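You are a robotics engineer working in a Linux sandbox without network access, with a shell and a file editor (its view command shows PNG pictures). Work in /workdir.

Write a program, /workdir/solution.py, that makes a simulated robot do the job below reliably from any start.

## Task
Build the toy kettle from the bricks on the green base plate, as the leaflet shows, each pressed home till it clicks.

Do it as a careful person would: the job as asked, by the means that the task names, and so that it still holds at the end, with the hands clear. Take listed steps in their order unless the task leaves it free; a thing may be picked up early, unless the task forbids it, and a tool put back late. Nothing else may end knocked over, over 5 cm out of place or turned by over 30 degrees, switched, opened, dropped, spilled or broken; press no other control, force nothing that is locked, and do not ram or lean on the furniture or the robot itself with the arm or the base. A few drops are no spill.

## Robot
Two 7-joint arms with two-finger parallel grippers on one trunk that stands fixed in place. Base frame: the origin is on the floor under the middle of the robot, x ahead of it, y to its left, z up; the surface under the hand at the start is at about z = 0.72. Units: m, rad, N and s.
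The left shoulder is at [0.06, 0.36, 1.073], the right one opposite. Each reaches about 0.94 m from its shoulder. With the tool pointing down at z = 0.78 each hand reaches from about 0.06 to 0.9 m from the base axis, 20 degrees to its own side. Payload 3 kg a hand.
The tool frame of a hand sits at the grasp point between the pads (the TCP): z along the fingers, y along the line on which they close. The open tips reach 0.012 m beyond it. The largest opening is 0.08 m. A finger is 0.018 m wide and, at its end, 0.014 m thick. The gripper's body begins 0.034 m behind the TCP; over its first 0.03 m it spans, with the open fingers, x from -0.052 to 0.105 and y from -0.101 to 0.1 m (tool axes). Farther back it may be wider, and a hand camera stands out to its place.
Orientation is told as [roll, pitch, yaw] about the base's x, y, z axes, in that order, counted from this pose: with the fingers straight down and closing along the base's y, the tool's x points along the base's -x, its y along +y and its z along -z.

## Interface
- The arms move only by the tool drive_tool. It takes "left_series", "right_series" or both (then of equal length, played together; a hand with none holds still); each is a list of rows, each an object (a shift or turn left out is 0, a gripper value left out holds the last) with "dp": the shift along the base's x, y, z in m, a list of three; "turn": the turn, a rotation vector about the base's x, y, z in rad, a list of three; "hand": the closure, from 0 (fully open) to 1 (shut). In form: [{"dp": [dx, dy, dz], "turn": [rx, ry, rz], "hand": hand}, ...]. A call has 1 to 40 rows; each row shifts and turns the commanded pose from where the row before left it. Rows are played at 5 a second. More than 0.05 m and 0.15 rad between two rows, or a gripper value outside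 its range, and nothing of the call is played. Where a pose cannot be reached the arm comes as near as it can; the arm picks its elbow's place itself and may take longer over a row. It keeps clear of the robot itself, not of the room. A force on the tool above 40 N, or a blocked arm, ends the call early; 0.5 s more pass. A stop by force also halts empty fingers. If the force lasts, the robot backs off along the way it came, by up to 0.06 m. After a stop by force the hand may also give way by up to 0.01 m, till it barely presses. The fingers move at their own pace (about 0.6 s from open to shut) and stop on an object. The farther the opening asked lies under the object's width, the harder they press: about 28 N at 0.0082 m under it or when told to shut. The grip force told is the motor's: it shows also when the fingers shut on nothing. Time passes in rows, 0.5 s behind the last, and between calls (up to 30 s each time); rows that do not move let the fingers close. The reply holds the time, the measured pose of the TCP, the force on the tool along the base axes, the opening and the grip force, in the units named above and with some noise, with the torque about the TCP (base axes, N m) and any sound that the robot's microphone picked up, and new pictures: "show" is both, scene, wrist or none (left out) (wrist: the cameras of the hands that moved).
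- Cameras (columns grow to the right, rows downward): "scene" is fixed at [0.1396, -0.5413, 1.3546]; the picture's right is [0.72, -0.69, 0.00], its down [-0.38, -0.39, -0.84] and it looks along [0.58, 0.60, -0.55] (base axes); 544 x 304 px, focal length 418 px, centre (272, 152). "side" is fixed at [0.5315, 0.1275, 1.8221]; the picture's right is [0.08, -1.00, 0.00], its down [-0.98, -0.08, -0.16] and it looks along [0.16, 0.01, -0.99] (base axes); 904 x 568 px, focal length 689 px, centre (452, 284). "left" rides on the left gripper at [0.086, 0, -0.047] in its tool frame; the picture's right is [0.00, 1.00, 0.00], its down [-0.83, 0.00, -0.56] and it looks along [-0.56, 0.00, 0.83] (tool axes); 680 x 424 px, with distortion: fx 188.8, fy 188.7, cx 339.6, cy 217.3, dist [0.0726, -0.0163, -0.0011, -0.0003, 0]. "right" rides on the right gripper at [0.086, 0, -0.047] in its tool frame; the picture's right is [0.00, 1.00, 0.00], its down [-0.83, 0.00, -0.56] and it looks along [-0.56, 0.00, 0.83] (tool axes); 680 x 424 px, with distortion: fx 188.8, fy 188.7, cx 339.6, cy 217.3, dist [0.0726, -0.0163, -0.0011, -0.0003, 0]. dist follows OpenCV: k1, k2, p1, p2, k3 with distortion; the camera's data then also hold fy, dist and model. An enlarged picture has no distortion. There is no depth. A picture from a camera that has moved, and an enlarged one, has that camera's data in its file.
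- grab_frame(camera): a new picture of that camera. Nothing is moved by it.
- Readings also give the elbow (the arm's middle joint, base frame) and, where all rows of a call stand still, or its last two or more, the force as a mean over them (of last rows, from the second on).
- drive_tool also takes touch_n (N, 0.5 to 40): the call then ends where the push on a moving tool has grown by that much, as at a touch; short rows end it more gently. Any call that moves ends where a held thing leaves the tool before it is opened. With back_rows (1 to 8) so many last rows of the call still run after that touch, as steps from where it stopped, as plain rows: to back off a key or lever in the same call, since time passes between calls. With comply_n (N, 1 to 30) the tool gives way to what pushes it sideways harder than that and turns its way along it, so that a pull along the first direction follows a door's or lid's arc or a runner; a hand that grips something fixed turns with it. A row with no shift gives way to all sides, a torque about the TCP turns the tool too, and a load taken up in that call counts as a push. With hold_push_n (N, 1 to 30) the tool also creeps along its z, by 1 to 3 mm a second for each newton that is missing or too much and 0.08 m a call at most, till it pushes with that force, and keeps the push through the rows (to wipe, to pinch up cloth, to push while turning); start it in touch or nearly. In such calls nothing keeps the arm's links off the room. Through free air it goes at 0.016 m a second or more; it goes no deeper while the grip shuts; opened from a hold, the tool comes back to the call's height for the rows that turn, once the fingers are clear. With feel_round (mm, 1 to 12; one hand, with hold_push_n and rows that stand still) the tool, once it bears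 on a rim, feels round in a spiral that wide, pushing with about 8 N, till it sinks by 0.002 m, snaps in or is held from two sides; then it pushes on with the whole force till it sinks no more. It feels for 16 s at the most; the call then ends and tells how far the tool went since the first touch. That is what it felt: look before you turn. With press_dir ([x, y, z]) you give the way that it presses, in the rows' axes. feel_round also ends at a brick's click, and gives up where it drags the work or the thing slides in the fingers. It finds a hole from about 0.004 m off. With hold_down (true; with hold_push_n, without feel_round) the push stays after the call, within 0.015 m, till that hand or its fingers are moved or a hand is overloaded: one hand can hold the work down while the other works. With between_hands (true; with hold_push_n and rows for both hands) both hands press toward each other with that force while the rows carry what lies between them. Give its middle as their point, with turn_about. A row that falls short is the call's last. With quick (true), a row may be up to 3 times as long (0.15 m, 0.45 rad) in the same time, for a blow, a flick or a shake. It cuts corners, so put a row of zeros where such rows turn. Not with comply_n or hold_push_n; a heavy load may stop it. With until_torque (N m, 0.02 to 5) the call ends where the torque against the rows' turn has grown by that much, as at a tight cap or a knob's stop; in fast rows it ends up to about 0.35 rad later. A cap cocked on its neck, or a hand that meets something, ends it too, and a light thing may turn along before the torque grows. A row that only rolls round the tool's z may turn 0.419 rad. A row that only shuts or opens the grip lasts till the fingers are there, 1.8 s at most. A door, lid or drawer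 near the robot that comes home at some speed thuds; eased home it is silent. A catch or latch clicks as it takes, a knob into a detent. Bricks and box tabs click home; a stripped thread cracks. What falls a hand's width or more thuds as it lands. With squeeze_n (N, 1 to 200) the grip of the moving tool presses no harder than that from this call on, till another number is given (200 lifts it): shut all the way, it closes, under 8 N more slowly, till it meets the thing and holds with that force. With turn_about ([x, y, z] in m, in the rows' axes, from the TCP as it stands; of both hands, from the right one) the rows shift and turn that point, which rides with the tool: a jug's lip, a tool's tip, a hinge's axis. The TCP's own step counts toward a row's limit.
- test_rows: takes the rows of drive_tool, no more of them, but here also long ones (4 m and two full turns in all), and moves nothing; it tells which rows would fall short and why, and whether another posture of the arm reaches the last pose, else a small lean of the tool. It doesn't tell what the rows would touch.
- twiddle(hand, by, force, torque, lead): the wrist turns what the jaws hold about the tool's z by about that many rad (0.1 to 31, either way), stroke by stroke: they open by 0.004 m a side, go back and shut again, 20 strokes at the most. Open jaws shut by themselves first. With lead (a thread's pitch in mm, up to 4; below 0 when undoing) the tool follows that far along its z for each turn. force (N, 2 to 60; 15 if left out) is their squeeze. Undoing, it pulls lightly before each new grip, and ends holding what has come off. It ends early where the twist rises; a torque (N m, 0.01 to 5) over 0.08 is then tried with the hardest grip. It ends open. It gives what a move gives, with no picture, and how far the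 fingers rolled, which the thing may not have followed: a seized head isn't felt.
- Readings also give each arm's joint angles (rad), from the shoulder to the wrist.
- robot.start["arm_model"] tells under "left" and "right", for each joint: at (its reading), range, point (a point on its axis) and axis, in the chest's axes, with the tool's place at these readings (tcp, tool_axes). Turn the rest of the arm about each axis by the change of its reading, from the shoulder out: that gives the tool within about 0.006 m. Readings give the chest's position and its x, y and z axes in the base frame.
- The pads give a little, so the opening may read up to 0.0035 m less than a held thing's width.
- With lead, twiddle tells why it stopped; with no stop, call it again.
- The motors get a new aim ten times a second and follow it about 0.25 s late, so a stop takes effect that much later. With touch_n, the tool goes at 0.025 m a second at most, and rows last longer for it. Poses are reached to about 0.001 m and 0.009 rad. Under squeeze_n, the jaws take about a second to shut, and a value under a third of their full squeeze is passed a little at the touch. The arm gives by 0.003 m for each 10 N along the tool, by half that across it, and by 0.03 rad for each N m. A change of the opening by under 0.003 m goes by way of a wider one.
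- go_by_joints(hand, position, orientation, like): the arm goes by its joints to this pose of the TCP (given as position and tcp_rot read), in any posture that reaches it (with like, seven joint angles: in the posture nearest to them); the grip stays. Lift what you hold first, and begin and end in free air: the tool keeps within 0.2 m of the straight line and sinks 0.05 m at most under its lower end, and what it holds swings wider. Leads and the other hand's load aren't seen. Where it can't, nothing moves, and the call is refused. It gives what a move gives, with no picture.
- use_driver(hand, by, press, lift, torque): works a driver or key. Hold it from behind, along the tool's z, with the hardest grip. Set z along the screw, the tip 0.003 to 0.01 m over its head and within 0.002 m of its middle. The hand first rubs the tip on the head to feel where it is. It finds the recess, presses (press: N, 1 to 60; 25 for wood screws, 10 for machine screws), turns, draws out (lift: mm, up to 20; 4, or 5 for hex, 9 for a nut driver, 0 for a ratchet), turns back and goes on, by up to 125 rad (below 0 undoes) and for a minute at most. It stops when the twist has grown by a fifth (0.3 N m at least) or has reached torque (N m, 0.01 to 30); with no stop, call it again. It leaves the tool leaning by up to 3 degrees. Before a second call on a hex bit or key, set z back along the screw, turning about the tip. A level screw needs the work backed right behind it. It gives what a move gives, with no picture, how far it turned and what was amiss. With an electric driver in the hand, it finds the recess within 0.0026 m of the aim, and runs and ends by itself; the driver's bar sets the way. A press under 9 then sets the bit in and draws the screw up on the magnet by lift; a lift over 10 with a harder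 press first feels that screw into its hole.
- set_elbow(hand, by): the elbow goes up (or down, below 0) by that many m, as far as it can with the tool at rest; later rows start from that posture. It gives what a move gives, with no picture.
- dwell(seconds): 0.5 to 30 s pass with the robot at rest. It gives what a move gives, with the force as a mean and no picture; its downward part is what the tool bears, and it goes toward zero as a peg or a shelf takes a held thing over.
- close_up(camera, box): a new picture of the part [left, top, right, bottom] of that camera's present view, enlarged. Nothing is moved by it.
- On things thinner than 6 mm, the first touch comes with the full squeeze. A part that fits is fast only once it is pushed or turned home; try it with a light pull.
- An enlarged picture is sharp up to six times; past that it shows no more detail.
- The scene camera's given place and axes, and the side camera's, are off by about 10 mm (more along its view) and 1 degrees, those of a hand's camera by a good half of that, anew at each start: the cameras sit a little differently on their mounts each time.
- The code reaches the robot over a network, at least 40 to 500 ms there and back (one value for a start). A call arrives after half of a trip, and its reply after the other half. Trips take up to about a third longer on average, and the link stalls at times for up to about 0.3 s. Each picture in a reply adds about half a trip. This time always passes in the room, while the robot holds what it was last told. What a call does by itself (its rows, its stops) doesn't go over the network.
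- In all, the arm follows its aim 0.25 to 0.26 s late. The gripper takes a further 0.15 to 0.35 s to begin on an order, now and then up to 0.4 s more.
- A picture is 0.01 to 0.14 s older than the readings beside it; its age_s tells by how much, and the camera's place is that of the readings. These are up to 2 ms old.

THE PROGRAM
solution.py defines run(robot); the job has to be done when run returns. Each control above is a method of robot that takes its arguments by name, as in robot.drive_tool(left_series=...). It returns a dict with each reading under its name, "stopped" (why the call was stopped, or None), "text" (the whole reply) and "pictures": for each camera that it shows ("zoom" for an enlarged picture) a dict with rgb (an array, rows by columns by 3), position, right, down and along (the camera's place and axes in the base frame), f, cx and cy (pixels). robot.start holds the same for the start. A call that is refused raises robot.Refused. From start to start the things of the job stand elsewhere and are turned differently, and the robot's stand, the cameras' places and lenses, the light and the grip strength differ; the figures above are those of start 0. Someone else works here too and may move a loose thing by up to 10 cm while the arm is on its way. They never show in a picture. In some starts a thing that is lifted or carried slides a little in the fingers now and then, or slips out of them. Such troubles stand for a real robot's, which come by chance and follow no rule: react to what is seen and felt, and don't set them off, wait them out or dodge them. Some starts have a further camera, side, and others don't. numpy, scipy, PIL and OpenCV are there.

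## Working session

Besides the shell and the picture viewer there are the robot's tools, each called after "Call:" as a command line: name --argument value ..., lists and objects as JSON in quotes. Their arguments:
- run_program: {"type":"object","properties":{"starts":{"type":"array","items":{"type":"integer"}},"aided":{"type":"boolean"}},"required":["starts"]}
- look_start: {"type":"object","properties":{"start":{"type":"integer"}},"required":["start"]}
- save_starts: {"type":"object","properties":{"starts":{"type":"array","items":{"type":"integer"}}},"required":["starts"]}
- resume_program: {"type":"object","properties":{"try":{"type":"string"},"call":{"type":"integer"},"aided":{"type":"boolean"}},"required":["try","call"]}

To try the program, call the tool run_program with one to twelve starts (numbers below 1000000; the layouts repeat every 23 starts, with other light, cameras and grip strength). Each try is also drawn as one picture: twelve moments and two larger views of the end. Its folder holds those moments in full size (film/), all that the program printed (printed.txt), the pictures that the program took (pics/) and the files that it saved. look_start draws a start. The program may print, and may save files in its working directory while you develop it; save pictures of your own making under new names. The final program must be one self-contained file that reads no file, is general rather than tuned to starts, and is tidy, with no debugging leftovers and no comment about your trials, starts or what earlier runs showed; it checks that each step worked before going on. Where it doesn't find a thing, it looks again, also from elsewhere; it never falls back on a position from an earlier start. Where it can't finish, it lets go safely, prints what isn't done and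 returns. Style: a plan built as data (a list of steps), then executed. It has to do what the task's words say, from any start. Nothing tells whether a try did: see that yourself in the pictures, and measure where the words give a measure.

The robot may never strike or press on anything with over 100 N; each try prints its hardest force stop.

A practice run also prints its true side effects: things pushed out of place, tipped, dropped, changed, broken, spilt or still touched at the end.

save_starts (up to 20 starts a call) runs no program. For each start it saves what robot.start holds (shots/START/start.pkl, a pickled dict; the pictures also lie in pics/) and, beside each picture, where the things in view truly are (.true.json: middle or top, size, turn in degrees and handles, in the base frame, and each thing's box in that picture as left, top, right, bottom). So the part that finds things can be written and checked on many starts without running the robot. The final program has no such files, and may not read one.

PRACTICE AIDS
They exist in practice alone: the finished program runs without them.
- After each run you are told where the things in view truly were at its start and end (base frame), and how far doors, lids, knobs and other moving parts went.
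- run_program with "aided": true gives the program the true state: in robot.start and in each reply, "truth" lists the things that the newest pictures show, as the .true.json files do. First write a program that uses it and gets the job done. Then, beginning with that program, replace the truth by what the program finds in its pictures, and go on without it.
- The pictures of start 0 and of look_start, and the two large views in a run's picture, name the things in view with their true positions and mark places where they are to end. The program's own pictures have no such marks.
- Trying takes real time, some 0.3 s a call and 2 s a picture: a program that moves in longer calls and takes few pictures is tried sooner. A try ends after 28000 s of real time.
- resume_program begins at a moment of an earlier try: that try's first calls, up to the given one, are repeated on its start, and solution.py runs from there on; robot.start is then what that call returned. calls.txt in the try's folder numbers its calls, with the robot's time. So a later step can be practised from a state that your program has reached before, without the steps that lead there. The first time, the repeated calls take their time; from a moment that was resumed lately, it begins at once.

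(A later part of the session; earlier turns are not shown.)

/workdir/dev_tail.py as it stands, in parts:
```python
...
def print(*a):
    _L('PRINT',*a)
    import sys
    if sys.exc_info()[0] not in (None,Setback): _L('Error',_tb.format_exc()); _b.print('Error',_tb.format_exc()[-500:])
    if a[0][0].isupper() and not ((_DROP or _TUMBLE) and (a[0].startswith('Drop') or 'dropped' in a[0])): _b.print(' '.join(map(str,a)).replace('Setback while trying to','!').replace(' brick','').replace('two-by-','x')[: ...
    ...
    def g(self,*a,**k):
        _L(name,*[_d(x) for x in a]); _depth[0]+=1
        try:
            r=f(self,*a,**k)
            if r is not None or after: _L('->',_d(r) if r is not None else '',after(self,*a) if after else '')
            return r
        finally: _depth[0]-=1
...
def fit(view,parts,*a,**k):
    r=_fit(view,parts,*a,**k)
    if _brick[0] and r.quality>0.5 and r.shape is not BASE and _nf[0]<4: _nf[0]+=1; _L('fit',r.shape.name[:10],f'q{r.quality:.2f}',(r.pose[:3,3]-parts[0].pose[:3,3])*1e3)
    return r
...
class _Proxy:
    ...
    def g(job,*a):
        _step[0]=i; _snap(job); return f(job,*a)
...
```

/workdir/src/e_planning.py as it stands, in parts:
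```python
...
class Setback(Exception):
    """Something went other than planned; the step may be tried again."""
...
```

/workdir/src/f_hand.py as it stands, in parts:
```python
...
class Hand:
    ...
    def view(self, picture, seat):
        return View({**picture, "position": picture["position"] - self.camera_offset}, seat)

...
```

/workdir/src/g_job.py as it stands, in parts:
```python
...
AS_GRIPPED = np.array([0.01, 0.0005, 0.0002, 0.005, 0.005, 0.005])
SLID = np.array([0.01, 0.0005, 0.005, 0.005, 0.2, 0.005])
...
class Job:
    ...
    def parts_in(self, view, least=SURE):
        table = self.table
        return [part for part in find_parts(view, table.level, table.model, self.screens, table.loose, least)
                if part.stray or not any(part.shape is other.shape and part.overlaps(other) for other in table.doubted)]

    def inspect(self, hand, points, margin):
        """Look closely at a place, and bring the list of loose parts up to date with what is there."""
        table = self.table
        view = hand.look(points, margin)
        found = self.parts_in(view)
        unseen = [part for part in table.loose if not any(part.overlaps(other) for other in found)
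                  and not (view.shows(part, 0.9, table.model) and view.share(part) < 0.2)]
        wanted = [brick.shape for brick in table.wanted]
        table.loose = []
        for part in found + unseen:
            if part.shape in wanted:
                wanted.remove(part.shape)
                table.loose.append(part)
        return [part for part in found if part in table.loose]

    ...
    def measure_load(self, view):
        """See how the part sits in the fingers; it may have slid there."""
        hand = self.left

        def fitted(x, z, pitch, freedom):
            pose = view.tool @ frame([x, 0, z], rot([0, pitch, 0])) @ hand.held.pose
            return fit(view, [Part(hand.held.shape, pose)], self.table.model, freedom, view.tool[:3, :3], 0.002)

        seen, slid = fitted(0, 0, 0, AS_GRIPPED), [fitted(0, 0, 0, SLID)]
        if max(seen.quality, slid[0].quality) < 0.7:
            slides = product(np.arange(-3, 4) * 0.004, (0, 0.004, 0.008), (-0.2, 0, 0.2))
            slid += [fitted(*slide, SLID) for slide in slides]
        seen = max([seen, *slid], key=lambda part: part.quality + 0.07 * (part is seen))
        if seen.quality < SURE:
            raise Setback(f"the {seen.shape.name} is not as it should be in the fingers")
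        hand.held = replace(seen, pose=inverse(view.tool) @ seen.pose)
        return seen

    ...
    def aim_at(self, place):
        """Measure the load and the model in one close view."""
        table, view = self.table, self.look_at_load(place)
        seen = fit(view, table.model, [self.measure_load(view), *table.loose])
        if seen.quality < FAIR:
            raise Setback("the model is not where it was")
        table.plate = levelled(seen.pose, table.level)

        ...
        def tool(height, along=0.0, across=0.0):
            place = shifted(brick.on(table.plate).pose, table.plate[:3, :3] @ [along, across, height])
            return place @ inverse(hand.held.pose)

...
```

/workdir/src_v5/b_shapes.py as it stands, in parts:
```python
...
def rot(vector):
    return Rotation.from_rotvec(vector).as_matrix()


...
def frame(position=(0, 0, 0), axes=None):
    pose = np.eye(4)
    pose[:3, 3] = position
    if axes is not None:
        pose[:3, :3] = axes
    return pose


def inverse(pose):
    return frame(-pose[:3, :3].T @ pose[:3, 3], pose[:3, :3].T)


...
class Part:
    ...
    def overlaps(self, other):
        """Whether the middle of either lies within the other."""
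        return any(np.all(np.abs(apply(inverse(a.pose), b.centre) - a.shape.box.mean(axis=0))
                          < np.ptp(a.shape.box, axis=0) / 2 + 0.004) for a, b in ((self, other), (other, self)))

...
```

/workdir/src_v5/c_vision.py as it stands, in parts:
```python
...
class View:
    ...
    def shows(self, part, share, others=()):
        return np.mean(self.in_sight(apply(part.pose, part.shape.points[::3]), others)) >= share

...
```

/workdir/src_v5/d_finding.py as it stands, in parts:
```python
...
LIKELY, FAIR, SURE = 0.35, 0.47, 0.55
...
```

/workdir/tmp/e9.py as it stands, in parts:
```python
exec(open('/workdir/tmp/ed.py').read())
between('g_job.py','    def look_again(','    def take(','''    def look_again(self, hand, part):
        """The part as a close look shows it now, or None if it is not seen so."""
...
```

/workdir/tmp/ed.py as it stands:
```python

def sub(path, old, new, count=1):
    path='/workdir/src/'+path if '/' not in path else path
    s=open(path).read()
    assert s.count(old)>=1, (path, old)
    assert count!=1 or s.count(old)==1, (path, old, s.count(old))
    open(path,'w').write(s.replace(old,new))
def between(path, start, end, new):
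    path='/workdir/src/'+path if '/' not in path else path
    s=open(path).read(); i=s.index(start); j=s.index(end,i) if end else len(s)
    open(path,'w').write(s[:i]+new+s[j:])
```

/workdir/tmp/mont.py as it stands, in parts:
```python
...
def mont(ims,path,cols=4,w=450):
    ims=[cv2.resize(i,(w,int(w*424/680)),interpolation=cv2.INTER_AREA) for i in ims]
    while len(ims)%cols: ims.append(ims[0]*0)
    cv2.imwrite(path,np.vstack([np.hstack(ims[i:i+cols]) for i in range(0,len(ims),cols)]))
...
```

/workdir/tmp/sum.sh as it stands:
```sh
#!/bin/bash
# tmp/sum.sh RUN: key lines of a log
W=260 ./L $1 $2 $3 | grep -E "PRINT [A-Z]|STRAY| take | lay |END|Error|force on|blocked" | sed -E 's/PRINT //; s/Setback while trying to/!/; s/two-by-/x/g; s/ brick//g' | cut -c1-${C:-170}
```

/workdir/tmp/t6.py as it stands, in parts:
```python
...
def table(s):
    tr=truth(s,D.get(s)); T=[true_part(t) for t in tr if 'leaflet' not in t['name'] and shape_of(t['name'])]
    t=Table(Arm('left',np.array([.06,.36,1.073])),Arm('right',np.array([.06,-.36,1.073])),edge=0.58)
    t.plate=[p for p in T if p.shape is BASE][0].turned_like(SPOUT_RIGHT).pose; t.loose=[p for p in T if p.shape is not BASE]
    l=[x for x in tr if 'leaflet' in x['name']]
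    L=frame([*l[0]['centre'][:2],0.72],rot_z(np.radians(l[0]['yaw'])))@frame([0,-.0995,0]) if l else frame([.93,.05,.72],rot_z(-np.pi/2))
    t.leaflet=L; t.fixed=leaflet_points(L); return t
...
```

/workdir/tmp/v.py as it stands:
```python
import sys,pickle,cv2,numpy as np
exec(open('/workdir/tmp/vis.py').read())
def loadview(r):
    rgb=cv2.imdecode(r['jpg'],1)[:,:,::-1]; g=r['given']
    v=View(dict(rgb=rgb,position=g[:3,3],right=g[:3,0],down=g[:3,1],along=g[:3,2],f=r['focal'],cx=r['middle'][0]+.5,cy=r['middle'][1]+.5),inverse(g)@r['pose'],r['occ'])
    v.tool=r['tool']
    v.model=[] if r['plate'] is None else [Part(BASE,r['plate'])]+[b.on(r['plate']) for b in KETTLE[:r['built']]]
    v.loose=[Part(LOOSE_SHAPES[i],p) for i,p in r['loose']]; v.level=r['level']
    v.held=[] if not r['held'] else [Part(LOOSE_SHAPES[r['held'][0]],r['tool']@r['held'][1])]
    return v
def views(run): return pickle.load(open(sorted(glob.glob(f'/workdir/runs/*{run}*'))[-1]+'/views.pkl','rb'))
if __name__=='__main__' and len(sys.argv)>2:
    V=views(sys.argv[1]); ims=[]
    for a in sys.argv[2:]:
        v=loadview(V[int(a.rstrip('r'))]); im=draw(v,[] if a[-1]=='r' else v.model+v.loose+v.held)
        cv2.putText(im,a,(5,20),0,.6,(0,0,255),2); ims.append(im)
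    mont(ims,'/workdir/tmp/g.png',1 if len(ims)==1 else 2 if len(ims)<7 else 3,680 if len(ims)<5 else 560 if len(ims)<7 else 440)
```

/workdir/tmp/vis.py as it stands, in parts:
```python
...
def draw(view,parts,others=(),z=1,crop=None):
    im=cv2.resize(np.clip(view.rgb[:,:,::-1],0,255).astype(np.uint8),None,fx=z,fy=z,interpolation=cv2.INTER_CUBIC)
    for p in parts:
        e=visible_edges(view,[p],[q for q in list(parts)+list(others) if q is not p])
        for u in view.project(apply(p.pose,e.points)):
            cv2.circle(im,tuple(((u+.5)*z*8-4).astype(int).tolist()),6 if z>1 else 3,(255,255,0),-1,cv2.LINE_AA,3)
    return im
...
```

```bash
cd /workdir && cat > tmp/t35.py <<'E'
exec(open('/workdir/tmp/v.py').read().split("if __name__")[0])
def loadfits(v):
    held=inverse(v.tool)@v.held[0].pose; sh=v.held[0].shape
    def fitted(x,z,p,fr):
        return fit(v,[Part(sh,v.tool@frame([x,0,z],rot([0,p,0]))@held)],v.model,fr,v.tool[:3,:3],0.002)
    return fitted(0,0,0,AS_GRIPPED),fitted(0,0,0,SLID),[fitted(*s,SLID) for s in product(np.arange(-3,4)*.004,(0,.004,.008),(-.2,0,.2))]
if __name__=='__main__':
  ims=[]
  for run,i in (('030_start94',79),('030_start88',63)):
    v=loadview(views(run)[i]); a,b,c=loadfits(v); c=max((p for p in c if np.linalg.norm(p.centre-a.centre)>.005),key=lambda p:p.quality)
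    for p in (a,b,c): print(round(p.quality,2),round(p.evidence),((inverse(v.tool)@p.pose)[:3,3]*1e3).round(1)); ims.append(draw(v,[p]))
  mont(ims,'/workdir/tmp/g.png',3,560)
E
python tmp/t35.py
```

```text
0.51 2 [ 0.4 -0.1 16.8]
0.55 12 [ 1.6 -0.2 16.3]
0.36 -35 [ 6.5 -0.2 20.2]
0.6 25 [-0.4  0.3 14.3]
0.68 44 [ 0.8  0.3 13.8]
0.37 -36 [ 1.3  0.3 12.1]
```

View /workdir/tmp/g.png

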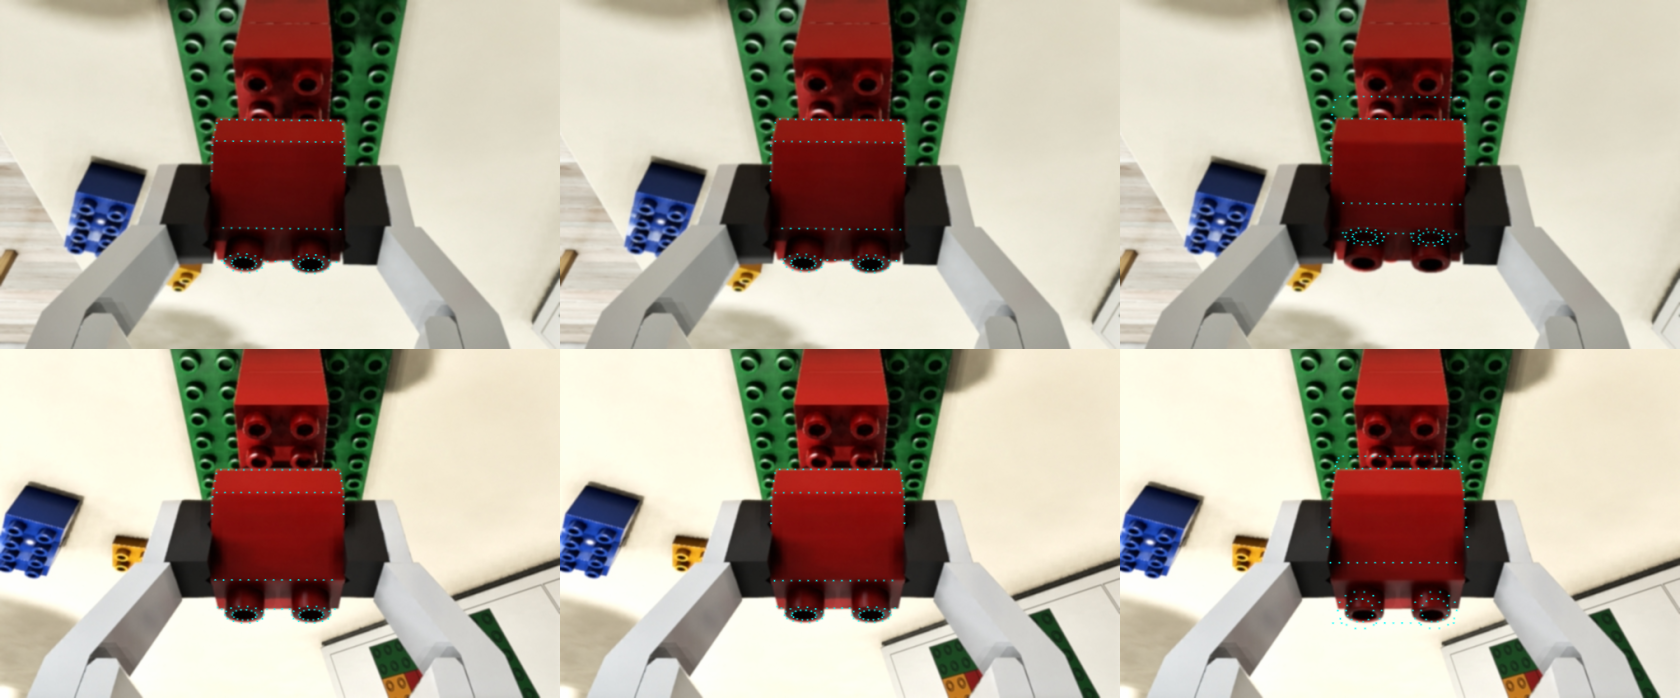

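```bash
cd /workdir && python - <<'E'
import glob,re,numpy as np,collections
Q=collections.defaultdict(list); M=[]
for d in sorted(glob.glob('/workdir/runs/028*')+glob.glob('/workdir/runs/030*')):
    L=open(d+'/log.txt').read().split('\n')
    for i,l in enumerate(L):
        if 'look left' in l:
            f=[re.search(r'fit (.{5,10}) q([0-9.]+)',k) for k in L[i+1:i+3]]
            if f[0]: Q[f[0][1]].append(max(float(x[2]) for x in f if x))
        m=re.search(r'PRINT model ([0-9.]+)',l)
        if m: M.append(float(m[1]))
for k,v in Q.items(): print(k,len(v),np.percentile(v,[0,2,10,50]).round(2))
print('model',len(M),np.sort(M)[:25],np.median(M))
E
grep -h "PRINT stands" runs/028*/log.txt | awk '{for(i=1;i<=NF;i++) if($i ~ /^0\.[0-9]+$/){print $i, $5,$6; break}}' | sort | head -12; for d in runs/028* runs/030*; do echo -n "$(grep -c 'PRINT seat' $d/log.txt)/$(grep -c 'PRINT home' $d/log.txt) "; done
```

```text
red two-by 141 [0.5  0.81 0.86 0.91]
white two- 51 [0.87 0.88 0.88 0.91]
red sloped 144 [0.51 0.59 0.63 0.7 ]
yellow two 94 [0.79 0.84 0.88 0.93]
blue one-b 93 [0.72 0.74 0.82 0.86]
blue arch  45 [0.81 0.83 0.85 0.89]
model 837 [0.12 0.26 0.31 0.34 0.35 0.39 0.39 0.65 0.67 0.67 0.67 0.68 0.68 0.68
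 0.68 0.68 0.69 0.69 0.69 0.69 0.69 0.7  0.7  0.7  0.7 ] 0.82
0.31 blue one-by-two
0.6 red sloped
0.64 red sloped
0.65 red sloped
0.65 red sloped
0.68 red sloped
0.68 red sloped
0.7 red sloped
0.71 red sloped
0.72 red sloped
0.73 red sloped
0.73 red sloped
12/2 12/2 11/2 11/2 11/2 11/5 11/5 11/5 13/2 11/2 11/5 11/5 11/2 12/2 13/2 6/2 12/2 12/2 11/2 11/8 11/2 12/2 11/2 
```

```bash
cd /workdir && python - <<'E'
exec(open('tmp/ed.py').read())
sub('g_job.py','''        found = self.parts_in(view)
        unseen''','''        cut_off = [part for part in table.loose if not view.shows(part, 0.8)]
        found = [part for part in self.parts_in(view)
                 if not any(part.shape is not other.shape and part.overlaps(other) for other in cut_off)]
        unseen''')
sub('g_job.py','''        if seen.quality < SURE:
            raise Setback(f"the {seen.shape.name} is not as''','''        if seen.quality < FAIR:
            raise Setback(f"the {seen.shape.name} is not as''')
E
./build.sh; rm -rf src_v5; cp -r src src_v5; cat > tmp/chk.py <<'E'
"""check pasted end truth lines: python tmp/chk.py < text"""
E
```

```text
(no output)
```

Call:
run_program --starts '[114,99,100,101,102,103,104,105,106,107,108,109]'

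```text
start 114: the program ran to its end; ended at 615 s after 348 calls; force stops 1, the hardest at 40 N; side effects: none; picture: runs/031_start114/film.png
truly, at the start (base frame, m): green base plate middle [0.754, 0.096, 0.725], turned -66.0 degrees; red two-by-six brick middle [0.766, -0.268, 0.732], turned -61.0 degrees; red two-by-eight brick middle [0.761, 0.369, 0.732], turned -90.0 degrees; white two-by-two brick middle [0.847, -0.11, 0.732], turned 69.0 degrees; red two-by-two sloped brick middle [0.934, 0.382, 0.732], turned -111.0 degrees; red two-by-two sloped brick middle [0.842, 0.241, 0.732], turned 97.0 degrees; red two-by-two sloped brick middle [0.844, 0.388, 0.732], turned -75.0 degrees; yellow two-by-two building plate middle [0.708, -0.157, 0.725], turned -68.0 degrees; blue one-by-two brick middle [0.626, 0.288, 0.732], turned 58.0 degrees; blue one-by-two brick middle [0.714, 0.486, 0.732], turned 65.0 degrees; blue two-by-four arch brick middle [0.746, -0.086, 0.732], turned -105.0 degrees; yellow two-by-two building plate middle [0.689, 0.316, 0.725], turned 77.0 degrees
truly, at the end (base frame, m): green base plate middle [0.745, 0.104, 0.725], turned -68.0 degrees; red two-by-six brick middle [0.739, 0.118, 0.738], turned -68.0 degrees; red two-by-eight brick middle [0.745, 0.104, 0.757], turned -68.0 degrees; white two-by-two brick middle [0.739, 0.118, 0.776], turned 112.0 degrees; red two-by-two sloped brick middle [0.763, 0.059, 0.777], turned 112.0 degrees; red two-by-two sloped brick middle [0.727, 0.148, 0.777], turned 112.0 degrees; red two-by-two sloped brick middle [0.751, 0.089, 0.776], turned -68.0 degrees; yellow two-by-two building plate middle [0.739, 0.118, 0.789], turned -68.0 degrees; blue one-by-two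 brick middle [0.748, 0.096, 0.796], turned 22.0 degrees; blue one-by-two brick middle [0.73, 0.141, 0.796], turned 22.0 degrees; blue two-by-four arch brick middle [0.739, 0.118, 0.815], turned -68.0 degrees; yellow two-by-two building plate middle [0.769, 0.044, 0.789], turned 22.0 degrees
The kettle is built.

start 99: the program ran to its end; ended at 680 s after 323 calls; force stops 2, the hardest at 40 N; side effects: none; picture: runs/031_start99/film.png
truly, at the start (base frame, m): green base plate middle [0.732, 0.085, 0.725], turned -77.0 degrees; red two-by-six brick middle [0.774, -0.22, 0.732], turned -85.0 degrees; red two-by-eight brick middle [0.765, 0.283, 0.732], turned -98.0 degrees; white two-by-two brick middle [0.832, -0.106, 0.732], turned 72.0 degrees; red two-by-two sloped brick middle [0.848, 0.436, 0.732], turned -63.0 degrees; red two-by-two sloped brick middle [0.837, 0.254, 0.732], turned 73.0 degrees; red two-by-two sloped brick middle [0.735, 0.403, 0.732], turned -94.0 degrees; yellow two-by-two building plate middle [0.624, -0.106, 0.725], turned -115.0 degrees; blue one-by-two brick middle [0.66, 0.342, 0.732], turned 77.0 degrees; blue one-by-two brick middle [0.699, 0.464, 0.732], turned 100.0 degrees; blue two-by-four arch brick middle [0.757, -0.09, 0.732], turned -74.0 degrees; yellow two-by-two building plate middle [0.681, 0.265, 0.725], turned 74.0 degrees
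truly, at the end (base frame, m): green base plate middle [0.728, 0.1, 0.725], turned -79.0 degrees; red two-by-six brick middle [0.725, 0.116, 0.738], turned -79.0 degrees; red two-by-eight brick middle [0.728, 0.1, 0.757], turned -79.0 degrees; white two-by-two brick middle [0.725, 0.116, 0.777], turned 101.0 degrees; red two-by-two sloped brick middle [0.731, 0.084, 0.776], turned -79.0 degrees; red two-by-two sloped brick middle [0.719, 0.147, 0.776], turned 101.0 degrees; red two-by-two sloped brick middle [0.737, 0.053, 0.777], turned 101.0 degrees; yellow two-by-two building plate middle [0.725, 0.116, 0.789], turned -79.0 degrees; blue one-by-two brick middle [0.72, 0.139, 0.796], turned 11.0 degrees; blue one-by-two brick middle [0.729, 0.092, 0.796], turned 11.0 degrees; blue two-by-four arch brick middle [0.725, 0.116, 0.815], turned -79.0 degrees; yellow two-by-two building plate middle [0.74, 0.037, 0.789], turned 11.0 degrees
The kettle is built.

start 100: the program ran to its end; ended at 740 s after 374 calls; force stops 1, the hardest at 40 N; side effects: none; picture: runs/031_start100/film.png
truly, at the start (base frame, m): green base plate middle [0.77, 0.049, 0.725], turned -75.0 degrees; red two-by-six brick middle [0.834, -0.204, 0.732], turned -116.0 degrees; red two-by-eight brick middle [0.756, 0.359, 0.732], turned -67.0 degrees; white two-by-two brick middle [0.866, -0.11, 0.732], turned 54.0 degrees; red two-by-two sloped brick middle [0.907, 0.397, 0.732], turned -106.0 degrees; red two-by-two sloped brick middle [0.841, 0.288, 0.732], turned 124.0 degrees; red two-by-two sloped brick middle [0.846, 0.373, 0.732], turned -98.0 degrees; yellow two-by-two building plate middle [0.628, -0.116, 0.725], turned -69.0 degrees; blue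 one-by-two brick middle [0.634, 0.348, 0.732], turned 107.0 degrees; blue one-by-two brick middle [0.718, 0.461, 0.732], turned 72.0 degrees; blue two-by-four arch brick middle [0.656, -0.028, 0.732], turned -102.0 degrees; yellow two-by-two building plate middle [0.694, 0.258, 0.725], turned 98.0 degrees
truly, at the end (base frame, m): green base plate middle [0.769, 0.049, 0.725], turned -76.0 degrees; red two-by-six brick middle [0.765, 0.064, 0.738], turned 104.0 degrees; red two-by-eight brick middle [0.769, 0.049, 0.757], turned -76.0 degrees; white two-by-two brick middle [0.765, 0.064, 0.776], turned 14.0 degrees; red two-by-two sloped brick middle [0.781, 0.002, 0.777], turned 104.0 degrees; red two-by-two sloped brick middle [0.758, 0.095, 0.776], turned 104.0 degrees; red two-by-two sloped brick middle [0.773, 0.033, 0.776], turned -76.0 degrees; yellow two-by-two building plate middle [0.765, 0.064, 0.789], turned -76.0 degrees; blue one-by-two brick middle [0.771, 0.041, 0.796], turned 14.0 degrees; blue one-by-two brick middle [0.76, 0.087, 0.796], turned 14.0 degrees; blue two-by-four arch brick middle [0.766, 0.064, 0.815], turned -76.0 degrees; yellow two-by-two building plate middle [0.785, -0.013, 0.789], turned 104.0 degrees
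The kettle is built.

start 101: the program ran to its end; ended at 861 s after 434 calls; force stops 0; side effects: none; picture: runs/031_start101/film.png
truly, at the start (base frame, m): green base plate middle [0.752, 0.068, 0.725], turned -70.0 degrees; red two-by-six brick middle [0.772, -0.282, 0.732], turned -85.0 degrees; red two-by-eight brick middle [0.757, 0.321, 0.732], turned -79.0 degrees; white two-by-two brick middle [0.785, -0.064, 0.732], turned 107.0 degrees; red two-by-two sloped brick middle [0.838, 0.483, 0.732], turned -87.0 degrees; red two-by-two sloped brick middle [0.769, 0.208, 0.732], turned 113.0 degrees; red two-by-two sloped brick middle [0.824, 0.356, 0.732], turned -116.0 degrees; yellow two-by-two building plate middle [0.706, -0.135, 0.725], turned -114.0 degrees; blue one-by-two brick middle [0.638, 0.276, 0.732], turned 110.0 degrees; blue one-by-two brick middle [0.669, 0.41, 0.732], turned 108.0 degrees; blue two-by-four arch brick middle [0.771, -0.137, 0.732], turned -81.0 degrees; yellow two-by-two building plate middle [0.692, 0.248, 0.725], turned 93.0 degrees
truly, at the end (base frame, m): green base plate middle [0.752, 0.069, 0.725], turned -70.0 degrees; red two-by-six brick middle [0.747, 0.084, 0.738], turned -70.0 degrees; red two-by-eight brick middle [0.752, 0.068, 0.757], turned -70.0 degrees; white two-by-two brick middle [0.747, 0.084, 0.777], turned -160.0 degrees; red two-by-two sloped brick middle [0.768, 0.023, 0.776], turned 110.0 degrees; red two-by-two sloped brick middle [0.736, 0.114, 0.777], turned 110.0 degrees; red two-by-two sloped brick middle [0.757, 0.053, 0.776], turned -70.0 degrees; yellow two-by-two building plate middle [0.746, 0.084, 0.789], turned -70.0 degrees; blue one-by-two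 brick middle [0.755, 0.061, 0.796], turned 20.0 degrees; blue one-by-two brick middle [0.738, 0.106, 0.796], turned 20.0 degrees; blue two-by-four arch brick middle [0.747, 0.083, 0.815], turned -70.0 degrees; yellow two-by-two building plate middle [0.774, 0.008, 0.789], turned 110.0 degrees
! bring the parts and the plate within reach: the red xsix is not where it was
! set the blue one-by-two at column 3: the part slipped out of the fingers
The kettle is built.

start 102: the program ran to its end; ended at 704 s after 383 calls; force stops 0; side effects: none; picture: runs/031_start102/film.png
truly, at the start (base frame, m): green base plate middle [0.798, 0.08, 0.725], turned -59.0 degrees; red two-by-six brick middle [0.68, -0.256, 0.732], turned -63.0 degrees; red two-by-eight brick middle [0.757, 0.267, 0.732], turned -82.0 degrees; white two-by-two brick middle [0.782, -0.112, 0.732], turned 78.0 degrees; red two-by-two sloped brick middle [0.859, 0.461, 0.732], turned -85.0 degrees; red two-by-two sloped brick middle [0.845, 0.27, 0.732], turned 75.0 degrees; red two-by-two sloped brick middle [0.748, 0.411, 0.732], turned -98.0 degrees; yellow two-by-two building plate middle [0.731, -0.051, 0.725], turned -110.0 degrees; blue one-by-two brick middle [0.675, 0.387, 0.732], turned 59.0 degrees; blue one-by-two brick middle [0.763, 0.501, 0.732], turned 100.0 degrees; blue two-by-four arch brick middle [0.64, -0.036, 0.732], turned -107.0 degrees; yellow two-by-two building plate middle [0.674, 0.218, 0.725], turned 116.0 degrees
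truly, at the end (base frame, m): green base plate middle [0.796, 0.082, 0.725], turned -57.0 degrees; red two-by-six brick middle [0.787, 0.096, 0.738], turned -57.0 degrees; red two-by-eight brick middle [0.796, 0.082, 0.757], turned -57.0 degrees; white two-by-two brick middle [0.787, 0.096, 0.776], turned 33.0 degrees; red two-by-two sloped brick middle [0.804, 0.069, 0.776], turned -57.0 degrees; red two-by-two sloped brick middle [0.769, 0.123, 0.776], turned 123.0 degrees; red two-by-two sloped brick middle [0.822, 0.042, 0.777], turned 123.0 degrees; yellow two-by-two building plate middle [0.831, 0.029, 0.789], turned 123.0 degrees; blue one-by-two brick middle [0.774, 0.116, 0.796], turned 33.0 degrees; blue one-by-two brick middle [0.8, 0.076, 0.796], turned 33.0 degrees; blue two-by-four arch brick middle [0.787, 0.096, 0.815], turned -57.0 degrees; yellow two-by-two building plate middle [0.787, 0.096, 0.789], turned 123.0 degrees
The kettle is built.

start 103: the program ran to its end; ended at 1012 s after 510 calls; force stops 0; side effects: none; picture: runs/031_start103/film.png
truly, at the start (base frame, m): green base plate middle [0.782, 0.086, 0.725], turned -70.0 degrees; red two-by-six brick middle [0.802, -0.246, 0.732], turned -91.0 degrees; red two-by-eight brick middle [0.735, 0.398, 0.732], turned -91.0 degrees; white two-by-two brick middle [0.848, -0.103, 0.732], turned 96.0 degrees; red two-by-two sloped brick middle [0.925, 0.392, 0.732], turned -59.0 degrees; red two-by-two sloped brick middle [0.801, 0.245, 0.732], turned 103.0 degrees; red two-by-two sloped brick middle [0.81, 0.404, 0.732], turned -112.0 degrees; yellow two-by-two building plate middle [0.696, -0.141, 0.725], turned -81.0 degrees; blue one-by-two brick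 middle [0.676, 0.348, 0.732], turned 120.0 degrees; blue one-by-two brick middle [0.657, 0.441, 0.732], turned 122.0 degrees; blue two-by-four arch brick middle [0.757, -0.09, 0.732], turned -105.0 degrees; yellow two-by-two building plate middle [0.727, 0.284, 0.725], turned 126.0 degrees
truly, at the end (base frame, m): green base plate middle [0.784, 0.087, 0.725], turned -70.0 degrees; red two-by-six brick middle [0.778, 0.102, 0.738], turned -70.0 degrees; red two-by-eight brick middle [0.784, 0.087, 0.757], turned -70.0 degrees; white two-by-two brick middle [0.778, 0.102, 0.777], turned 20.0 degrees; red two-by-two sloped brick middle [0.789, 0.072, 0.776], turned -70.0 degrees; red two-by-two sloped brick middle [0.767, 0.132, 0.776], turned 110.0 degrees; red two-by-two sloped brick middle [0.8, 0.042, 0.776], turned 110.0 degrees; yellow two-by-two building plate middle [0.806, 0.027, 0.789], turned -69.0 degrees; blue one-by-two brick middle [0.77, 0.124, 0.796], turned 20.0 degrees; blue one-by-two brick middle [0.786, 0.079, 0.796], turned -160.0 degrees; blue two-by-four arch brick middle [0.778, 0.102, 0.815], turned 110.0 degrees; yellow two-by-two building plate middle [0.778, 0.102, 0.789], turned 110.0 degrees
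! bring the parts and the plate within reach: the part slipped out of the fingers
! set the blue one-by-two at column 3: the part slipped out of the fingers
The kettle is built.

start 104: the program ran to its end; ended at 786 s after 392 calls; force stops 1, the hardest at 40 N; side effects: none; picture: runs/031_start104/film.png
truly, at the start (base frame, m): green base plate middle [0.819, 0.113, 0.725], turned -85.0 degrees; red two-by-six brick middle [0.668, -0.258, 0.732], turned -81.0 degrees; red two-by-eight brick middle [0.885, 0.329, 0.732], turned -95.0 degrees; white two-by-two brick middle [0.794, -0.031, 0.732], turned 68.0 degrees; red two-by-two sloped brick middle [0.772, 0.435, 0.732], turned -96.0 degrees; red two-by-two sloped brick middle [0.725, 0.217, 0.732], turned 53.0 degrees; red two-by-two sloped brick middle [0.783, 0.355, 0.732], turned -99.0 degrees; yellow two-by-two building plate middle [0.718, -0.151, 0.725], turned -94.0 degrees; blue one-by-two brick middle [0.686, 0.373, 0.732], turned 56.0 degrees; blue one-by-two brick middle [0.644, 0.364, 0.732], turned 77.0 degrees; blue two-by-four arch brick middle [0.718, 0.006, 0.732], turned -99.0 degrees; yellow two-by-two building plate middle [0.641, 0.183, 0.725], turned 118.0 degrees
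truly, at the end (base frame, m): green base plate middle [0.819, 0.113, 0.725], turned -84.0 degrees; red two-by-six brick middle [0.817, 0.129, 0.738], turned -84.0 degrees; red two-by-eight brick middle [0.819, 0.113, 0.757], turned -84.0 degrees; white two-by-two brick middle [0.817, 0.129, 0.777], turned 96.0 degrees; red two-by-two sloped brick middle [0.821, 0.097, 0.776], turned -84.0 degrees; red two-by-two sloped brick middle [0.814, 0.161, 0.777], turned 96.0 degrees; red two-by-two sloped brick middle [0.824, 0.065, 0.777], turned 96.0 degrees; yellow two-by-two building plate middle [0.826, 0.049, 0.789], turned -84.0 degrees; blue one-by-two brick middle [0.815, 0.153, 0.796], turned 6.0 degrees; blue one-by-two brick middle [0.82, 0.105, 0.796], turned 6.0 degrees; blue two-by-four arch brick middle [0.817, 0.129, 0.815], turned -84.0 degrees; yellow two-by-two building plate middle [0.817, 0.129, 0.789], turned 96.0 degrees
! set the red sloped at column 6: the part slipped out of the fingers
The kettle is built.

start 105: the program ran to its end; ended at 675 s after 384 calls; force stops 2, the hardest at 40 N; side effects: none; picture: runs/031_start105/film.png
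truly, at the start (base frame, m): green base plate middle [0.76, 0.098, 0.725], turned -108.0 degrees; red two-by-six brick middle [0.847, -0.264, 0.732], turned -95.0 degrees; red two-by-eight brick middle [0.751, 0.424, 0.732], turned -69.0 degrees; white two-by-two brick middle [0.853, -0.042, 0.732], turned 60.0 degrees; red two-by-two sloped brick middle [0.893, 0.35, 0.732], turned -52.0 degrees; red two-by-two sloped brick middle [0.756, 0.223, 0.732], turned 77.0 degrees; red two-by-two sloped brick middle [0.811, 0.268, 0.732], turned -73.0 degrees; yellow two-by-two building plate middle [0.639, -0.121, 0.725], turned -109.0 degrees; blue one-by-two brick middle [0.614, 0.363, 0.732], turned 92.0 degrees; blue one-by-two brick middle [0.641, 0.413, 0.732], turned 114.0 degrees; blue two-by-four arch brick middle [0.752, -0.104, 0.732], turned -99.0 degrees; yellow two-by-two building plate middle [0.715, 0.309, 0.725], turned 110.0 degrees
truly, at the end (base frame, m): green base plate middle [0.754, 0.108, 0.725], turned -108.0 degrees; red two-by-six brick middle [0.759, 0.123, 0.738], turned -108.0 degrees; red two-by-eight brick middle [0.754, 0.108, 0.757], turned -108.0 degrees; white two-by-two brick middle [0.759, 0.123, 0.777], turned -18.0 degrees; red two-by-two sloped brick middle [0.75, 0.093, 0.776], turned -108.0 degrees; red two-by-two sloped brick middle [0.769, 0.154, 0.776], turned 72.0 degrees; red two-by-two sloped brick middle [0.74, 0.062, 0.777], turned 72.0 degrees; yellow two-by-two building plate middle [0.735, 0.047, 0.789], turned -107.0 degrees; blue one-by-two brick middle [0.767, 0.146, 0.796], turned -18.0 degrees; blue one-by-two brick middle [0.752, 0.1, 0.796], turned -18.0 degrees; blue two-by-four arch brick middle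 [0.759, 0.123, 0.815], turned 72.0 degrees; yellow two-by-two building plate middle [0.759, 0.123, 0.789], turned 72.0 degrees
! set the red xsix at column 2: the part slipped out of the fingers
The kettle is built.

start 106: the program ran to its end; ended at 663 s after 353 calls; force stops 1, the hardest at 40 N; side effects: none; picture: runs/031_start106/film.png
truly, at the start (base frame, m): green base plate middle [0.756, 0.113, 0.725], turned -96.0 degrees; red two-by-six brick middle [0.73, -0.283, 0.732], turned -91.0 degrees; red two-by-eight brick middle [0.765, 0.415, 0.732], turned -96.0 degrees; white two-by-two brick middle [0.799, -0.119, 0.732], turned 69.0 degrees; red two-by-two sloped brick middle [0.88, 0.409, 0.732], turned -100.0 degrees; red two-by-two sloped brick middle [0.763, 0.229, 0.732], turned 94.0 degrees; red two-by-two sloped brick middle [0.83, 0.295, 0.732], turned -125.0 degrees; yellow two-by-two building plate middle [0.648, -0.097, 0.725], turned -100.0 degrees; blue one-by-two brick middle [0.662, 0.342, 0.732], turned 72.0 degrees; blue one-by-two brick middle [0.616, 0.36, 0.732], turned 114.0 degrees; blue two-by-four arch brick middle [0.752, -0.046, 0.732], turned -85.0 degrees; yellow two-by-two building plate middle [0.626, 0.194, 0.725], turned 63.0 degrees
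truly, at the end (base frame, m): green base plate middle [0.756, 0.124, 0.725], turned -94.0 degrees; red two-by-six brick middle [0.757, 0.14, 0.738], turned -94.0 degrees; red two-by-eight brick middle [0.756, 0.124, 0.757], turned -94.0 degrees; white two-by-two brick middle [0.757, 0.14, 0.776], turned 86.0 degrees; red two-by-two sloped brick middle [0.755, 0.108, 0.776], turned -93.0 degrees; red two-by-two sloped brick middle [0.759, 0.172, 0.776], turned 86.0 degrees; red two-by-two sloped brick middle [0.753, 0.076, 0.776], turned 87.0 degrees; yellow two-by-two building plate middle [0.757, 0.14, 0.789], turned -94.0 degrees; blue one-by-two brick middle [0.758, 0.164, 0.796], turned -4.0 degrees; blue one-by-two brick middle [0.755, 0.116, 0.796], turned -4.0 degrees; blue two-by-four arch brick middle [0.757, 0.14, 0.815], turned 86.0 degrees; yellow two-by-two building plate middle [0.752, 0.06, 0.789], turned -3.0 degrees
The kettle is built.

start 107: the program ran to its end; ended at 896 s after 406 calls; force stops 1, the hardest at 41 N; side effects: none; picture: runs/031_start107/film.png
truly, at the start (base frame, m): green base plate middle [0.78, 0.089, 0.725], turned -88.0 degrees; red two-by-six brick middle [0.773, -0.243, 0.732], turned -82.0 degrees; red two-by-eight brick middle [0.768, 0.368, 0.732], turned -87.0 degrees; white two-by-two brick middle [0.864, -0.034, 0.732], turned 81.0 degrees; red two-by-two sloped brick middle [0.849, 0.436, 0.732], turned -87.0 degrees; red two-by-two sloped brick middle [0.913, 0.279, 0.732], turned 115.0 degrees; red two-by-two sloped brick middle [0.794, 0.269, 0.732], turned -73.0 degrees; yellow two-by-two building plate middle [0.63, 0.008, 0.725], turned -106.0 degrees; blue one-by-two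 brick middle [0.642, 0.366, 0.732], turned 105.0 degrees; blue one-by-two brick middle [0.67, 0.421, 0.732], turned 96.0 degrees; blue two-by-four arch brick middle [0.751, -0.119, 0.732], turned -77.0 degrees; yellow two-by-two building plate middle [0.665, 0.295, 0.725], turned 83.0 degrees
truly, at the end (base frame, m): green base plate middle [0.779, 0.089, 0.725], turned -89.0 degrees; red two-by-six brick middle [0.779, 0.105, 0.738], turned -89.0 degrees; red two-by-eight brick middle [0.779, 0.089, 0.757], turned -89.0 degrees; white two-by-two brick middle [0.779, 0.105, 0.777], turned 1.0 degrees; red two-by-two sloped brick middle [0.78, 0.041, 0.777], turned 91.0 degrees; red two-by-two sloped brick middle [0.778, 0.137, 0.777], turned 91.0 degrees; red two-by-two sloped brick middle [0.779, 0.073, 0.777], turned -89.0 degrees; yellow two-by-two building plate middle [0.779, 0.105, 0.789], turned -89.0 degrees; blue one-by-two brick middle [0.779, 0.081, 0.796], turned 1.0 degrees; blue one-by-two brick middle [0.778, 0.129, 0.796], turned 1.0 degrees; blue two-by-four arch brick middle [0.779, 0.105, 0.815], turned -89.0 degrees; yellow two-by-two building plate middle [0.78, 0.025, 0.789], turned 1.0 degrees
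! set the yellow xtwo plate at column 4: the part slipped out of the fingers
The kettle is built.

start 108: the program ran to its end; ended at 925 s after 521 calls; force stops 2, the hardest at 40 N; side effects: none; picture: runs/031_start108/film.png
truly, at the start (base frame, m): green base plate middle [0.769, 0.077, 0.725], turned -104.0 degrees; red two-by-six brick middle [0.739, -0.258, 0.732], turned -101.0 degrees; red two-by-eight brick middle [0.733, 0.406, 0.732], turned -97.0 degrees; white two-by-two brick middle [0.838, -0.125, 0.732], turned 106.0 degrees; red two-by-two sloped brick middle [0.879, 0.426, 0.732], turned -114.0 degrees; red two-by-two sloped brick middle [0.807, 0.213, 0.732], turned 100.0 degrees; red two-by-two sloped brick middle [0.796, 0.336, 0.732], turned -122.0 degrees; yellow two-by-two building plate middle [0.64, -0.035, 0.725], turned -85.0 degrees; blue one-by-two brick middle [0.745, 0.292, 0.732], turned 102.0 degrees; blue one-by-two brick middle [0.663, 0.47, 0.732], turned 91.0 degrees; blue two-by-four arch brick middle [0.768, -0.087, 0.732], turned -92.0 degrees; yellow two-by-two building plate middle [0.634, 0.182, 0.725], turned 67.0 degrees
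truly, at the end (base frame, m): green base plate middle [0.754, 0.093, 0.725], turned -104.0 degrees; red two-by-six brick middle [0.758, 0.109, 0.738], turned -104.0 degrees; red two-by-eight brick middle [0.754, 0.093, 0.757], turned -104.0 degrees; white two-by-two brick middle [0.758, 0.109, 0.776], turned -14.0 degrees; red two-by-two sloped brick middle [0.75, 0.078, 0.776], turned -104.0 degrees; red two-by-two sloped brick middle [0.765, 0.14, 0.777], turned 76.0 degrees; red two-by-two sloped brick middle [0.743, 0.047, 0.777], turned 76.0 degrees; yellow two-by-two building plate middle [0.758, 0.109, 0.789], turned -104.0 degrees; blue one-by-two brick middle [0.752, 0.086, 0.796], turned -14.0 degrees; blue one-by-two brick middle [0.763, 0.132, 0.796], turned -14.0 degrees; blue two-by-four arch brick middle [0.758, 0.109, 0.815], turned 76.0 degrees; yellow two-by-two building plate middle [0.739, 0.031, 0.789], turned 167.0 degrees
! set the red xsix at column 2: the part slipped out of the fingers
! set the red sloped at column 6: the model is not where it was
! set the yellow xtwo plate at column 9: the part slipped out of the fingers
! set the yellow xtwo plate at column 9: the yellow xtwo plate is not where it was
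! set the yellow xtwo plate at column 9: the yellow xtwo plate is not as it should be in the fingers
! set the yellow xtwo plate at column 9: the part slipped out of the fingers
The kettle is built.

start 109: the program ran to its end; ended at 633 s after 384 calls; force stops 1, the hardest at 40 N; side effects: none; picture: runs/031_start109/film.png
truly, at the start (base frame, m): green base plate middle [0.77, 0.098, 0.725], turned -74.0 degrees; red two-by-six brick middle [0.741, -0.255, 0.732], turned -88.0 degrees; red two-by-eight brick middle [0.75, 0.427, 0.732], turned -66.0 degrees; white two-by-two brick middle [0.817, -0.145, 0.732], turned 73.0 degrees; red two-by-two sloped brick middle [0.885, 0.398, 0.732], turned -115.0 degrees; red two-by-two sloped brick middle [0.835, 0.222, 0.732], turned 97.0 degrees; red two-by-two sloped brick middle [0.837, 0.299, 0.732], turned -81.0 degrees; yellow two-by-two building plate middle [0.696, -0.041, 0.725], turned -91.0 degrees; blue one-by-two brick middle [0.745, 0.261, 0.732], turned 93.0 degrees; blue one-by-two brick middle [0.632, 0.339, 0.732], turned 74.0 degrees; blue two-by-four arch brick middle [0.752, -0.132, 0.732], turned -96.0 degrees; yellow two-by-two building plate middle [0.758, 0.315, 0.725], turned 71.0 degrees
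truly, at the end (base frame, m): green base plate middle [0.771, 0.099, 0.725], turned -73.0 degrees; red two-by-six brick middle [0.767, 0.114, 0.738], turned -73.0 degrees; red two-by-eight brick middle [0.771, 0.099, 0.757], turned -73.0 degrees; white two-by-two brick middle [0.767, 0.114, 0.776], turned 107.0 degrees; red two-by-two sloped brick middle [0.785, 0.053, 0.776], turned 107.0 degrees; red two-by-two sloped brick middle [0.757, 0.145, 0.776], turned 107.0 degrees; red two-by-two sloped brick middle [0.776, 0.084, 0.777], turned -73.0 degrees; yellow two-by-two building plate middle [0.767, 0.114, 0.789], turned -73.0 degrees; blue one-by-two brick middle [0.774, 0.091, 0.796], turned -163.0 degrees; blue one-by-two brick middle [0.76, 0.137, 0.796], turned 17.0 degrees; blue two-by-four arch brick middle [0.767, 0.114, 0.815], turned -73.0 degrees; yellow two-by-two building plate middle [0.79, 0.038, 0.789], turned 17.0 degrees
The kettle is built.
```

```bash
cd /workdir; diff -rq src src_v5; tmp/sum.sh 031_start108 | tail -28
```

```text
#138 take left <red xsix [625.62 -169.44 720.05] 85.3 q0.81> <grip c0.0 [0. 0. 19.4] sw[0. -0. 0.] y180 o42>
#171 take left <red xeig [733.2 406.48 720.05] 83.4 q0.92> <grip c0.0 [16. -0. 15.4] sw[0. -0. 0.] y180 o42>
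#198 . l 5 [771.9 93.4 781.3] err [7.4 -2.61 19.57] [-0.5 -1.4 0.07] F [-4.3, 2.2, 12.9] o14.0 heard: click stops so far: 1, the hardest at 40 N stopped in row 5 (left ha
#201 take left <white xt [651.62 31.54 720.05] -0.4 q0.85> <grip c0.0 [0. 0. 15.4] sw[0. -0. 0.] y0 o42>
#218 take left <red sloped bri [806.69 209.38 720.05] 67.4 q0.88> <grip c0.0 [0. 0. 15.4] sw[0. -0. 0.] y180 o42>
#237 take left <red sloped bri [808.94 417.93 720.05] -111.5 q0.87> <grip c0.0 [0. 0. 15.4] sw[0. -0. 0.] y0 o42>
#242 . l 2 [809.4 416.6 738.1] err [0.8 -1.55 2.65] [0.04 -0.2 -0.14] F [-0.3, -0.3, 2.7] o31.0 stops so far: 2, the hardest at 40 N stopped in row 1 (left hand): the for
#262 ! set the red sloped at column 6: the model is not where it was
#269 take left <yellow x [639.6 -35.06 720.05] 5.2 q0.86> <grip c0.0 [0. 0. 13.7] sw[0. -0. 0.] y-90 o42>
#286 take left <red sloped bri [795.75 335.43 720.05] -121.7 q0.80> <grip c0.0 [0. 0. 15.4] sw[0. -0. 0.] y180 o42>
#306 take left <blue one-by-tw [663.04 470.42 720.05] 0.3 q0.73> <grip c0.0 [0. 0. 20.4] sw[0. -0. 0.] y0 o42>
#325 take left <blue one-by-tw [744.28 291.34 720.05] 12.0 q0.74> <grip c0.0 [0. 0. 20.4] sw[0. -0. 0.] y0 o42>
#344 take left <yellow x [633.14 181.76 720.05] 67.1 q0.84> <grip c0.0 [0. 7. 13.7] sw[0. -0. 0.] y-90 o42>
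#350 ! set the yellow xtwo plate at column 9: the part slipped out of the fingers
#356 take left <yellow x [650.44 62.89 720.05] 75.2 q0.56> <grip c0.0 [0. 7. 13.7] sw[0. -0. 0.] y-90 o42>
#360 ! set the yellow xtwo plate at column 9: the yellow xtwo plate is not where it was
#409 STRAY yellow xtwo plate v141..144 4s [650.36 66.34 729.45] face 0 tilt 1 q0.52 e30 []
#409 take left <yellow x [650.32 66.45 724.16] 74.9 q0.52> <grip c0.0 [0. 7. 13.7] sw[0. -0. 0.] y-90 o42>
#416 ! set the yellow xtwo plate at column 9: the yellow xtwo plate is not as it should be in the fingers
#420 lay left [663. 390. 720.05] 0.0
#471 STRAY yellow xtwo plate v175..178 4s [663.8 392.48 725.21] face 5 tilt 180 q0.92 e336 []
#471 take left <yellow x [663.79 392.47 730.51] -0.5 q0.92> <grip c2.6 [-9.8 0. -5.7] sw[-0. -20. 0.] y0 o42>
#476 lay left [660.97 250.1 754.94] -112.5
#477 ! set the yellow xtwo plate at column 9: the part slipped out of the fingers
#485 take left <yellow x [603.49 242.22 720.05] 7.7 q0.87> <grip c0.0 [0. 7. 13.7] sw[0. -0. 0.] y-90 o42>
#502 take left <blue arch bric [711.3 -60.28 720.05] 67.4 q0.88> <grip c0.0 [0. 0. 15.4] sw[0. -0. 0.] y0 o42>
#521 The kettle is built.
#521 END real 1294 cpu 133
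```

```bash
cd /workdir && ls && cat build.sh && wc -l src/*.py && diff -r src src_v5 && echo same
```

```text
L
all.txt
build.sh
collect.py
dev.py
dev_tail.py
exp.py
last.sh
log.txt
pics
runs
shots
solution.py
src
src_v1
src_v2
src_v3
src_v4
src_v5
start0
tmp
#!/bin/bash
# ./build.sh [final | RUN CALL]
cd /workdir; cat src/*.py > solution.py
[ "$1" = final ] || cat dev_tail.py >> solution.py
if [ -n "$2" ]; then python - "$1" "$2" <<'P'
import sys,glob,pickle,base64
d=sorted(glob.glob(f'runs/*{sys.argv[1]}*'))[-1]; n=int(sys.argv[2]); st=pickle.load(open(d+'/states.pkl','rb'))[n]
s=open('solution.py').read().replace('#RESUME','_RESUME=%r'%base64.b64encode(pickle.dumps((n,st))).decode())
open('solution.py','w').write(s); print(d,n,'step',st['step'])
P
fi
python -c "import ast;ast.parse(open('/workdir/solution.py').read())"
    19 src/a_head.py
   245 src/b_shapes.py
   215 src/c_vision.py
   317 src/d_finding.py
   481 src/e_planning.py
   200 src/f_hand.py
   541 src/g_job.py
  2018 total
same
```

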